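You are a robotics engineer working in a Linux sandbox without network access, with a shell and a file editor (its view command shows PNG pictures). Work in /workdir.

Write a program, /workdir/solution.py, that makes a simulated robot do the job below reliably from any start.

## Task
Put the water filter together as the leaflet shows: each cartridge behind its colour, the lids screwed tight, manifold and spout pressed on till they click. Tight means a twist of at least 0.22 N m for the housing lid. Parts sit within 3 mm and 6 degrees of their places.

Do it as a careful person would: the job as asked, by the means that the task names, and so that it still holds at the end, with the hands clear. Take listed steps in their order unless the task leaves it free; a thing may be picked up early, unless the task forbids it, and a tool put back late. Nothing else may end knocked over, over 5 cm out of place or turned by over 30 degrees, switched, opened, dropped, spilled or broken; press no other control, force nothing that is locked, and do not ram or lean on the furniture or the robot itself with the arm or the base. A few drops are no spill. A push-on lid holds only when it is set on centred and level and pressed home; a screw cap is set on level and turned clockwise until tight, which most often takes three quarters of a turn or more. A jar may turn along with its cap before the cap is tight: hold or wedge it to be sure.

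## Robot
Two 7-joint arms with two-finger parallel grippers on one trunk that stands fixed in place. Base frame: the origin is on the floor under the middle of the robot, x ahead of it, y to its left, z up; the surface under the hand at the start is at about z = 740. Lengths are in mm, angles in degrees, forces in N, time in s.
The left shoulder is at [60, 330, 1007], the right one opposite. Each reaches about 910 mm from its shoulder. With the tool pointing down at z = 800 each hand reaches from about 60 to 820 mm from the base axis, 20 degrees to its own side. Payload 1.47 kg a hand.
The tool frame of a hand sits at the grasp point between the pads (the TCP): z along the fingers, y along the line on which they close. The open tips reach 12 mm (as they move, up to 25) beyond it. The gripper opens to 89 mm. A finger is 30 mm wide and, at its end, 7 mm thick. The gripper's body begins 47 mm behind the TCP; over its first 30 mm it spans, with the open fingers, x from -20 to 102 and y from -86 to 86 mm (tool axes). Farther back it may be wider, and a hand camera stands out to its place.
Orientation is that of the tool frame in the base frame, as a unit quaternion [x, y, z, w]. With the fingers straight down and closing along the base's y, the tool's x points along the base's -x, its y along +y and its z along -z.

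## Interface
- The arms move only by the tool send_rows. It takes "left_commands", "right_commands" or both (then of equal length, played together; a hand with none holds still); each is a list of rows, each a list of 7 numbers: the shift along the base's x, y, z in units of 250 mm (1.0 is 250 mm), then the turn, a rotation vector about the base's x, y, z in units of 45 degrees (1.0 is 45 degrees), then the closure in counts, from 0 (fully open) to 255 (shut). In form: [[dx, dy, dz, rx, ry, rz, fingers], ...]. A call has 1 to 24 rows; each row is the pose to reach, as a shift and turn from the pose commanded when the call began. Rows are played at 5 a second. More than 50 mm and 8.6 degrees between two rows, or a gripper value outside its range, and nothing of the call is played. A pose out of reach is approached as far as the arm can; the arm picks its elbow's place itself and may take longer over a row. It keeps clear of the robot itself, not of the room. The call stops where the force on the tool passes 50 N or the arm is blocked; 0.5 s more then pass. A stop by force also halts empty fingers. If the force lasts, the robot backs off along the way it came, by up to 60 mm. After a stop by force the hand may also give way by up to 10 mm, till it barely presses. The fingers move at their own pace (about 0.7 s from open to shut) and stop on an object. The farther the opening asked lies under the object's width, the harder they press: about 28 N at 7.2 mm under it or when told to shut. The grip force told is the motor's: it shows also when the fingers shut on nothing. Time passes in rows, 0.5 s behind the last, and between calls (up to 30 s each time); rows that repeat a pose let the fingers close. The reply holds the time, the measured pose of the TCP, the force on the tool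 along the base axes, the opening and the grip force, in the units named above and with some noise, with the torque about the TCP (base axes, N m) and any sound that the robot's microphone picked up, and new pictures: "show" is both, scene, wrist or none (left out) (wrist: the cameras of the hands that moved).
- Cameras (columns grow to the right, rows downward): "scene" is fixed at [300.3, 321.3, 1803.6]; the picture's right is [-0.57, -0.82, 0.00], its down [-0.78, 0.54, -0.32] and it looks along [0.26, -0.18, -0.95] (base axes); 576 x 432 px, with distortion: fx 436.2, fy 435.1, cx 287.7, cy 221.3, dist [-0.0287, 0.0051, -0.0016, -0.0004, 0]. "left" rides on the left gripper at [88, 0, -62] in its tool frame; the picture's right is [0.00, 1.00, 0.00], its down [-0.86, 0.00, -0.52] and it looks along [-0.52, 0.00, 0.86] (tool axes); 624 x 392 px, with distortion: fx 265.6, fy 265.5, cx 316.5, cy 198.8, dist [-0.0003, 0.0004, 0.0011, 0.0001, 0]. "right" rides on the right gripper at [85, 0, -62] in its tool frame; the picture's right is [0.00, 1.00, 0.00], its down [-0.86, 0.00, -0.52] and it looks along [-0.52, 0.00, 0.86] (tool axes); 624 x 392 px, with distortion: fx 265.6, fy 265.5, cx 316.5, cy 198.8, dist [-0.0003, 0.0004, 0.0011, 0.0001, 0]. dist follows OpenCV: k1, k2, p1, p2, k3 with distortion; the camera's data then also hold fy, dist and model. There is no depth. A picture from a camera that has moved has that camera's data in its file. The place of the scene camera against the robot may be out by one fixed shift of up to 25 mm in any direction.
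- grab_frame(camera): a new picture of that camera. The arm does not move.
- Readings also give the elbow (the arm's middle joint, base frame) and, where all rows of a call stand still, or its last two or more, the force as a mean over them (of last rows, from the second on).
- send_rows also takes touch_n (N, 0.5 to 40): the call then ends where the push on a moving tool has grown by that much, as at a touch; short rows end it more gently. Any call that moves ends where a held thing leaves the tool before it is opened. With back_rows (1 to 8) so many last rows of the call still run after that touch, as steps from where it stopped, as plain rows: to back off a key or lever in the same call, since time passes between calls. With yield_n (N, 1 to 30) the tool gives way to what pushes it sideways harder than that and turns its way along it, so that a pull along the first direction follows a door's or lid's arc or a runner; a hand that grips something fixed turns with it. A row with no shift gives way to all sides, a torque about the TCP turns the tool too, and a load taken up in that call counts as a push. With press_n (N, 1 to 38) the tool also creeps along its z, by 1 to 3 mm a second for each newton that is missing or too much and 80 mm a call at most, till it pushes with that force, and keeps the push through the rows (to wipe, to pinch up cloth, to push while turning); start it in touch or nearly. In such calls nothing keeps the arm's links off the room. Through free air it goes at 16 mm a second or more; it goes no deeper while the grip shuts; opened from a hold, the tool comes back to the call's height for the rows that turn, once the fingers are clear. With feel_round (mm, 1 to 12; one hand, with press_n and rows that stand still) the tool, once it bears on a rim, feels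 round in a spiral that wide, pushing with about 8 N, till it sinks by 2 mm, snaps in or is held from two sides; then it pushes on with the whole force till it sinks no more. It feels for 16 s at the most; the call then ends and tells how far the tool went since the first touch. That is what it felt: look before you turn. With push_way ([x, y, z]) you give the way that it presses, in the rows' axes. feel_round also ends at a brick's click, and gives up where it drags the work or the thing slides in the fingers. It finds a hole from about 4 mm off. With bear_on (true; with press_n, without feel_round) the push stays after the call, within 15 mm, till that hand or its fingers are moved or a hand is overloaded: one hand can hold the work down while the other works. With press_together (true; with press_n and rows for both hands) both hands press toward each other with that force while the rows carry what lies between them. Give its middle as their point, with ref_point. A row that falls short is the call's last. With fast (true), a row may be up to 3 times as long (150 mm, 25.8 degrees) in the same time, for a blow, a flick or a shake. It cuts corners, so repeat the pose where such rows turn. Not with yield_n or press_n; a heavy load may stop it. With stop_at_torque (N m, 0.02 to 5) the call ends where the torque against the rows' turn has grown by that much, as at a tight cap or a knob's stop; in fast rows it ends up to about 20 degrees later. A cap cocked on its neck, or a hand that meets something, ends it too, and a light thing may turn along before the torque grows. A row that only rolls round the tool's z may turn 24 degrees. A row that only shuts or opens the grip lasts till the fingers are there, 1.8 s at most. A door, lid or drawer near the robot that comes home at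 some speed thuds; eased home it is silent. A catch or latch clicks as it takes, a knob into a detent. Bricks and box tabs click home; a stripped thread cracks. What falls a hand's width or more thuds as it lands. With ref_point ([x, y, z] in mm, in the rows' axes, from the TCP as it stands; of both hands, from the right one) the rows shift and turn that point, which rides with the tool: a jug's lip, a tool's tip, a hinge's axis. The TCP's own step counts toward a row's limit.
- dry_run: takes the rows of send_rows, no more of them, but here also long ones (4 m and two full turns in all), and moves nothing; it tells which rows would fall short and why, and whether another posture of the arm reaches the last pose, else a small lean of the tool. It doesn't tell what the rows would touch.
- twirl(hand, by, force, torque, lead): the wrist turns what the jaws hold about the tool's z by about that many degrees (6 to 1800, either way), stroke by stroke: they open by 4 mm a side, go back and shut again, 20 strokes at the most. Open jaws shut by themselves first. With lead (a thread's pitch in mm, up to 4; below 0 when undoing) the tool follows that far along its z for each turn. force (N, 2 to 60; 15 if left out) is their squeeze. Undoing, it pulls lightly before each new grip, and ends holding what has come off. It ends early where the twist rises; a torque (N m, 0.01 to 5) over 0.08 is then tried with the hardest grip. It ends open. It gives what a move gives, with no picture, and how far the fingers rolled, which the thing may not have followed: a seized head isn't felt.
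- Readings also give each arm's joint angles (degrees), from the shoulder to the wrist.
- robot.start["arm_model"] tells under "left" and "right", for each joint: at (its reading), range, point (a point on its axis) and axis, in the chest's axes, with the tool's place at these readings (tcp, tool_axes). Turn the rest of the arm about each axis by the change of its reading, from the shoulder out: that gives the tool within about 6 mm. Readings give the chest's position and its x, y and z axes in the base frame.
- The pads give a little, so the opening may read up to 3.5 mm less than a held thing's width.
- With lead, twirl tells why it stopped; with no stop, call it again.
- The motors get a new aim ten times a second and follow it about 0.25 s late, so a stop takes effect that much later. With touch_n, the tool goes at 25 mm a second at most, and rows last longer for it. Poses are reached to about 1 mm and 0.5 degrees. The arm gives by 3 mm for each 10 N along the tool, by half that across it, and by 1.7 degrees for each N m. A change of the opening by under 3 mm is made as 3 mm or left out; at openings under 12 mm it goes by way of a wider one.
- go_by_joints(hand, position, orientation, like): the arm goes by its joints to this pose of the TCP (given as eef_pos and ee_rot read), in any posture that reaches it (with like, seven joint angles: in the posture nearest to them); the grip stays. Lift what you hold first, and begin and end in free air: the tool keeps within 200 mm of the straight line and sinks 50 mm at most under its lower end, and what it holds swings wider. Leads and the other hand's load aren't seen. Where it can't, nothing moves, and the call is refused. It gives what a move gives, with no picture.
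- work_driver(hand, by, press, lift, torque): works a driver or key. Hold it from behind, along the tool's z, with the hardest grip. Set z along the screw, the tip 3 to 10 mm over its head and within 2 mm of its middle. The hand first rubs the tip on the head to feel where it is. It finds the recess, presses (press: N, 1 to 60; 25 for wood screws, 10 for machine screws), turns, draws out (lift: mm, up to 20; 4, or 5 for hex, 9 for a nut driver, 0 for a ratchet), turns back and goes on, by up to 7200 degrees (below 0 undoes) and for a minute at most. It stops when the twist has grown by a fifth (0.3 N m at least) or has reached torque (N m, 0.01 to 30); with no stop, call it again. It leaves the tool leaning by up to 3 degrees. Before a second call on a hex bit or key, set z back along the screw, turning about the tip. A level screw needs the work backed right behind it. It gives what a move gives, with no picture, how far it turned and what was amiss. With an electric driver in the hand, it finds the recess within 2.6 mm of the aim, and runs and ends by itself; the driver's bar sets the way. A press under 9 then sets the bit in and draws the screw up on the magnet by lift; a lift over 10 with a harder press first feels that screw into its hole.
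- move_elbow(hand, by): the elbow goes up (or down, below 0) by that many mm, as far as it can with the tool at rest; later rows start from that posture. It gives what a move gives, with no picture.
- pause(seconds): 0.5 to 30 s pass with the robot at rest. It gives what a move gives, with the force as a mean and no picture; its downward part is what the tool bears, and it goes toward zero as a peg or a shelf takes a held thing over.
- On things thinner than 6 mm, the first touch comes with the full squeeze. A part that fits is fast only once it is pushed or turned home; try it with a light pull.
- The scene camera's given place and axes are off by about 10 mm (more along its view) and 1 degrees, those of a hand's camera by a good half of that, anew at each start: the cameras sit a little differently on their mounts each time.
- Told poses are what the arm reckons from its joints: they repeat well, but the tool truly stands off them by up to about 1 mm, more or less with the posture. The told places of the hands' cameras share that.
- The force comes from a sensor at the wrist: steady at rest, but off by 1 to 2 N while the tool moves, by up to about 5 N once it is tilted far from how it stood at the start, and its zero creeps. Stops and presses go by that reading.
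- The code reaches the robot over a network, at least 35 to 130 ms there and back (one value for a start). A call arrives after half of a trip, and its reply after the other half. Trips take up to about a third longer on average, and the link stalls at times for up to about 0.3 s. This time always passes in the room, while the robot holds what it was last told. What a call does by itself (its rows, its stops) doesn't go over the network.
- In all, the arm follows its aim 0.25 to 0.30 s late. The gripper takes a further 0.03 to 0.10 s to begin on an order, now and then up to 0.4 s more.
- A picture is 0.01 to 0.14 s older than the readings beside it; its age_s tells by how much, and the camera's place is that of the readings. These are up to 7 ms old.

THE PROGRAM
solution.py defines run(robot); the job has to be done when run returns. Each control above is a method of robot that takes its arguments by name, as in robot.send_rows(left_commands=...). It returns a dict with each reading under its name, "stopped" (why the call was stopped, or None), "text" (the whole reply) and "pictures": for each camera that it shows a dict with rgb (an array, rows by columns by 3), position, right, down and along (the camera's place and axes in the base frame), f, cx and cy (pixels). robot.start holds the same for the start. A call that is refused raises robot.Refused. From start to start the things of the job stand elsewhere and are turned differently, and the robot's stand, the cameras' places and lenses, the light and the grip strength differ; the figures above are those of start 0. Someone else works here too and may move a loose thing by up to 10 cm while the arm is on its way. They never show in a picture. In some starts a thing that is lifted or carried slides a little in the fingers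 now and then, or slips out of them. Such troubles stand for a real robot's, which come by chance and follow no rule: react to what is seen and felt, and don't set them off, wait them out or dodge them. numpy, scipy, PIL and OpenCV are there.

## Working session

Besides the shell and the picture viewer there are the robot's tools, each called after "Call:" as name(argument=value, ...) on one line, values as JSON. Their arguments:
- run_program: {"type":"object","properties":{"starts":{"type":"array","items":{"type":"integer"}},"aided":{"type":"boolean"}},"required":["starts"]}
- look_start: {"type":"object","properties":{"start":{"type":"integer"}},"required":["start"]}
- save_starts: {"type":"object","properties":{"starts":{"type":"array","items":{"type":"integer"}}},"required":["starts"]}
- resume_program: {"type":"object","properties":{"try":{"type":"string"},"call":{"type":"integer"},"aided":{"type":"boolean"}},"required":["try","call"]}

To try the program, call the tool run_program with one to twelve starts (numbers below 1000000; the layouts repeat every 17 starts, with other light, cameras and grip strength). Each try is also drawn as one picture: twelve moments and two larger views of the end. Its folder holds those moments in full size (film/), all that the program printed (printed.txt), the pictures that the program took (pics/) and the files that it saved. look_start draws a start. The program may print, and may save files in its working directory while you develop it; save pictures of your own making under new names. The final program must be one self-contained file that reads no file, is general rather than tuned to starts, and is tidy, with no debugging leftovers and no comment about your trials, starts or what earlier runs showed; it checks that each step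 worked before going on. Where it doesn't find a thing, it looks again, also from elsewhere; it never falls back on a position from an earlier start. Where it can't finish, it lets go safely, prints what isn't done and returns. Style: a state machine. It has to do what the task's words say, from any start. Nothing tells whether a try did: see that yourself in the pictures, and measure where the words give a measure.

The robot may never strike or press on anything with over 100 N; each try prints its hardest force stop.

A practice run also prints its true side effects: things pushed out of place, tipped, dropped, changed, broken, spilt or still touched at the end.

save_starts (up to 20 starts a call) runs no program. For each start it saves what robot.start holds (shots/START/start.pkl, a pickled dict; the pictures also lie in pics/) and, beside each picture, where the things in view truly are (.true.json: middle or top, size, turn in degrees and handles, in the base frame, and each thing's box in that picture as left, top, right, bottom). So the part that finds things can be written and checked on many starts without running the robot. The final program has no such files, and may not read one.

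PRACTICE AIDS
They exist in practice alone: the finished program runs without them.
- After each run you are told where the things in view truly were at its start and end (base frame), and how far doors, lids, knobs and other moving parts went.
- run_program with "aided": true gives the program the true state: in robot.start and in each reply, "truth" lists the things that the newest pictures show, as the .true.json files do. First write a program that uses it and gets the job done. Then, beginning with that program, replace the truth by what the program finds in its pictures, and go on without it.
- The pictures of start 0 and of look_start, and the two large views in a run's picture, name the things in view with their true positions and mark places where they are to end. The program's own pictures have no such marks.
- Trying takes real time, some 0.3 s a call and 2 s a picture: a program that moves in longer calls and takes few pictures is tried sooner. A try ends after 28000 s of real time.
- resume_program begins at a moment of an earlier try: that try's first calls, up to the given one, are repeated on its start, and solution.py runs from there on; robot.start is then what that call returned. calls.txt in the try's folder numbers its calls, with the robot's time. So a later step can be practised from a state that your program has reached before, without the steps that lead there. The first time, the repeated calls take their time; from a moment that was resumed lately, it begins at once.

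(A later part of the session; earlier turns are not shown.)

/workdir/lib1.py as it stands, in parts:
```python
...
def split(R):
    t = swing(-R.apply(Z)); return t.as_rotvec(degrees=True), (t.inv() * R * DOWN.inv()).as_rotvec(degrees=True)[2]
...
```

View /workdir/tmp/ends.png

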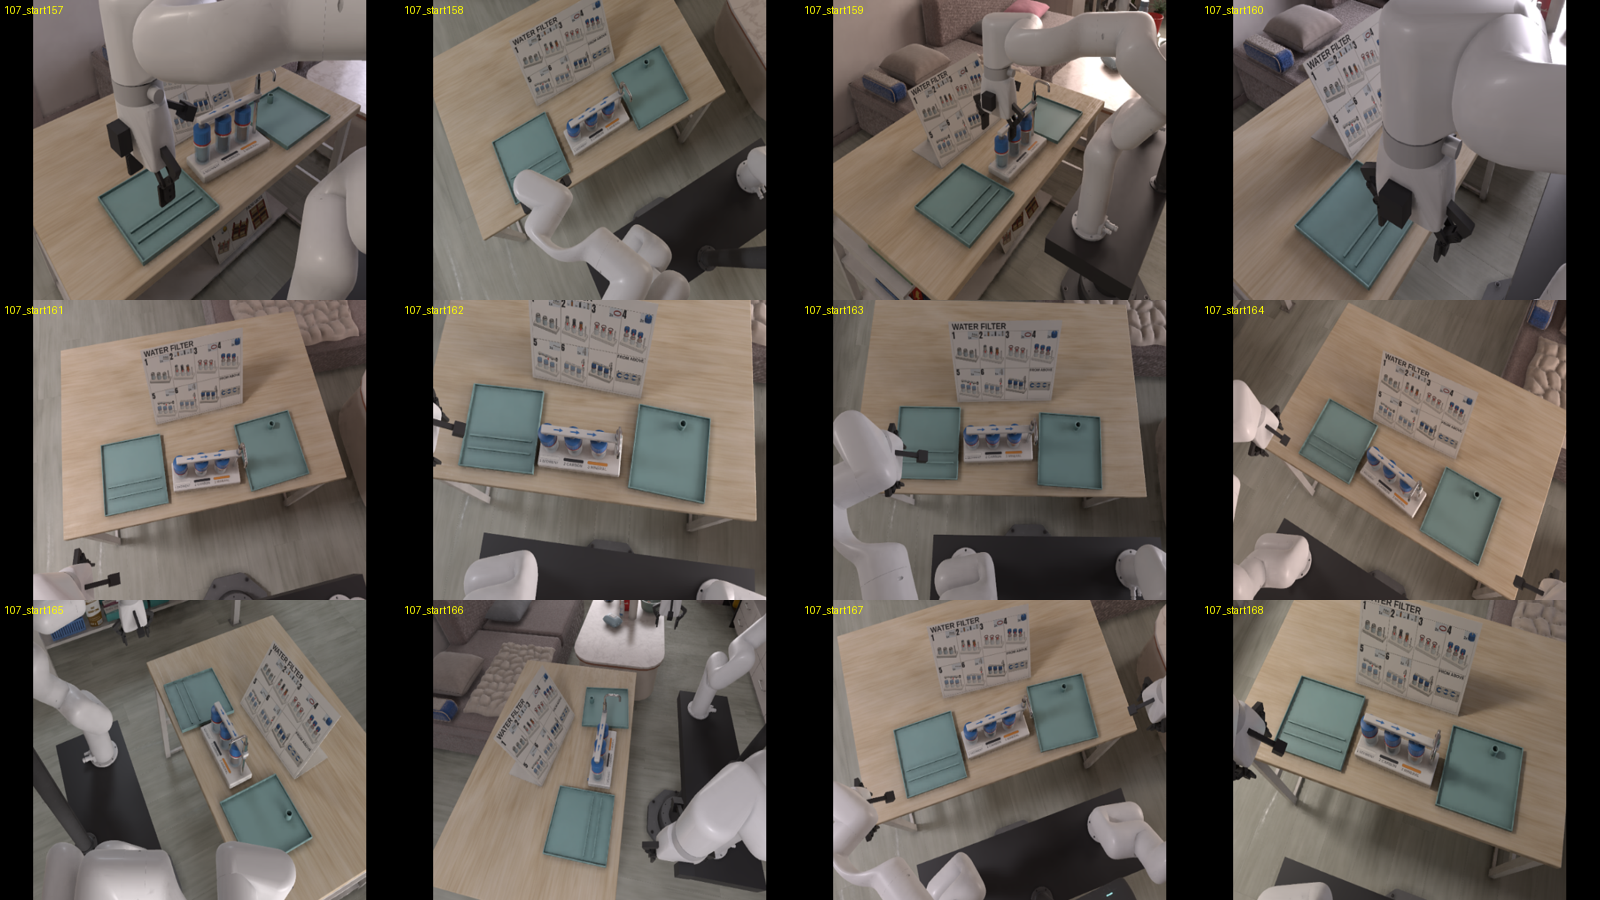

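View /workdir/tmp/a.png

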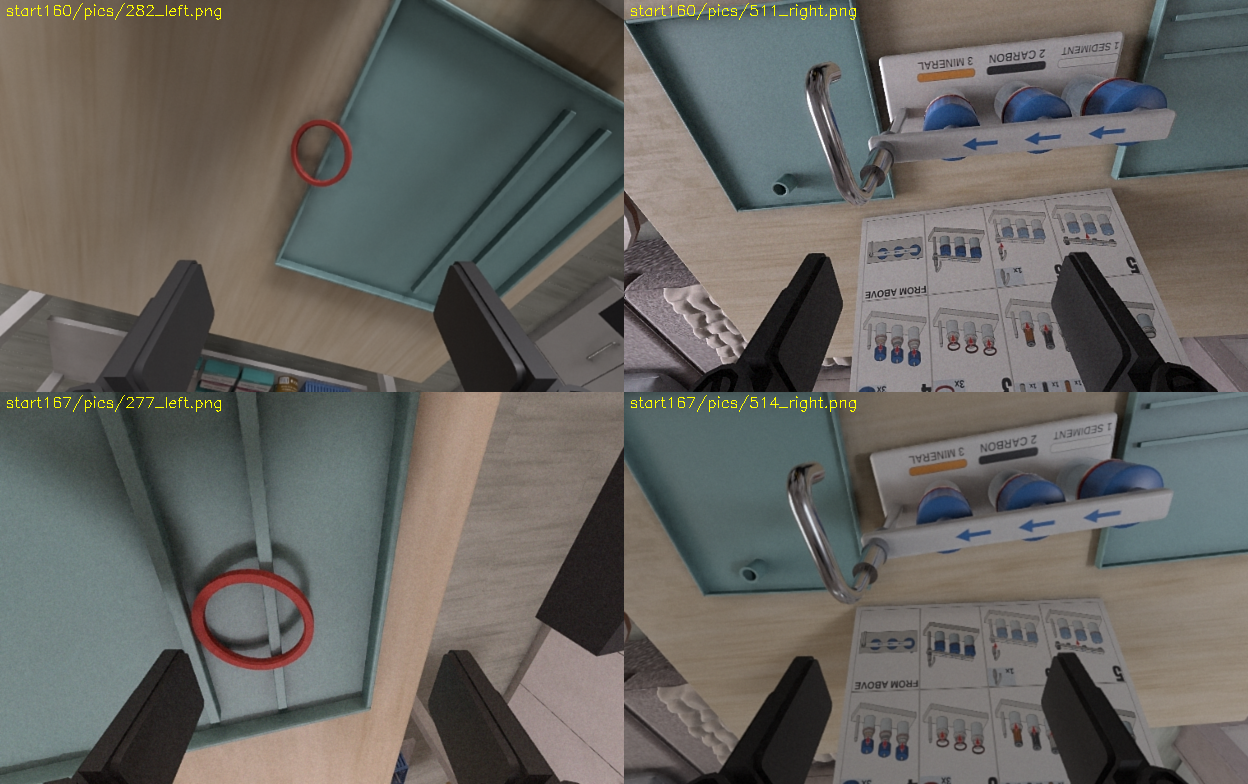

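```bash
cd /workdir && python - <<'E'
import glob,cv2,numpy as np
fs=sorted(glob.glob('runs/107_start167/pics/*_left.png'),key=lambda f:int(f.split('/')[-1].split('_')[0]))
fs=[f for f in fs if 80<int(f.split('/')[-1].split('_')[0])<215]
ims=[]
for f in (fs[0],fs[1],fs[-3],fs[-2]):
    im=cv2.resize(cv2.imread(f),None,fx=.7,fy=.7); cv2.putText(im,f[9:],(5,15),0,.5,(0,255,255),1); ims.append(im)
cv2.imwrite('tmp/a.png',np.vstack([np.hstack(ims[:2]),np.hstack(ims[2:])]))
E
cmp solution.py runs/107_start167/solution.py && echo same
```

```text
same
```

View /workdir/tmp/a.png

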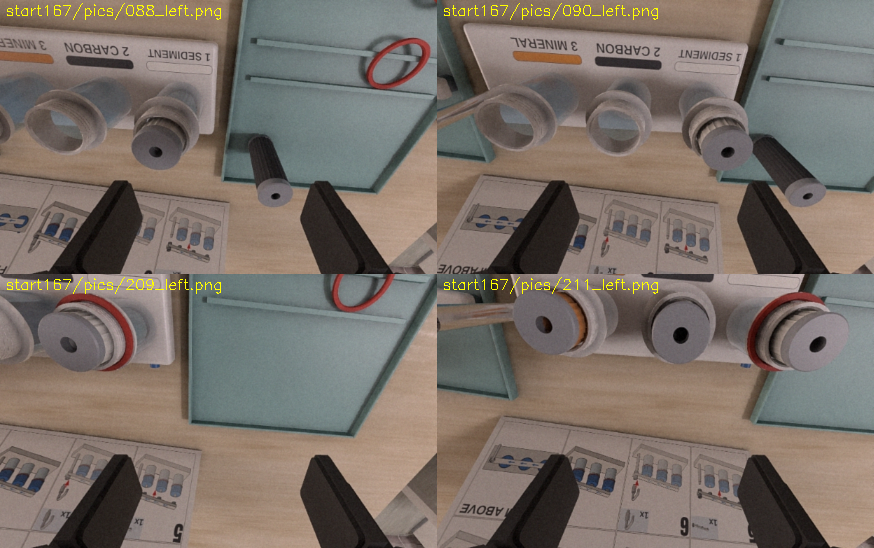

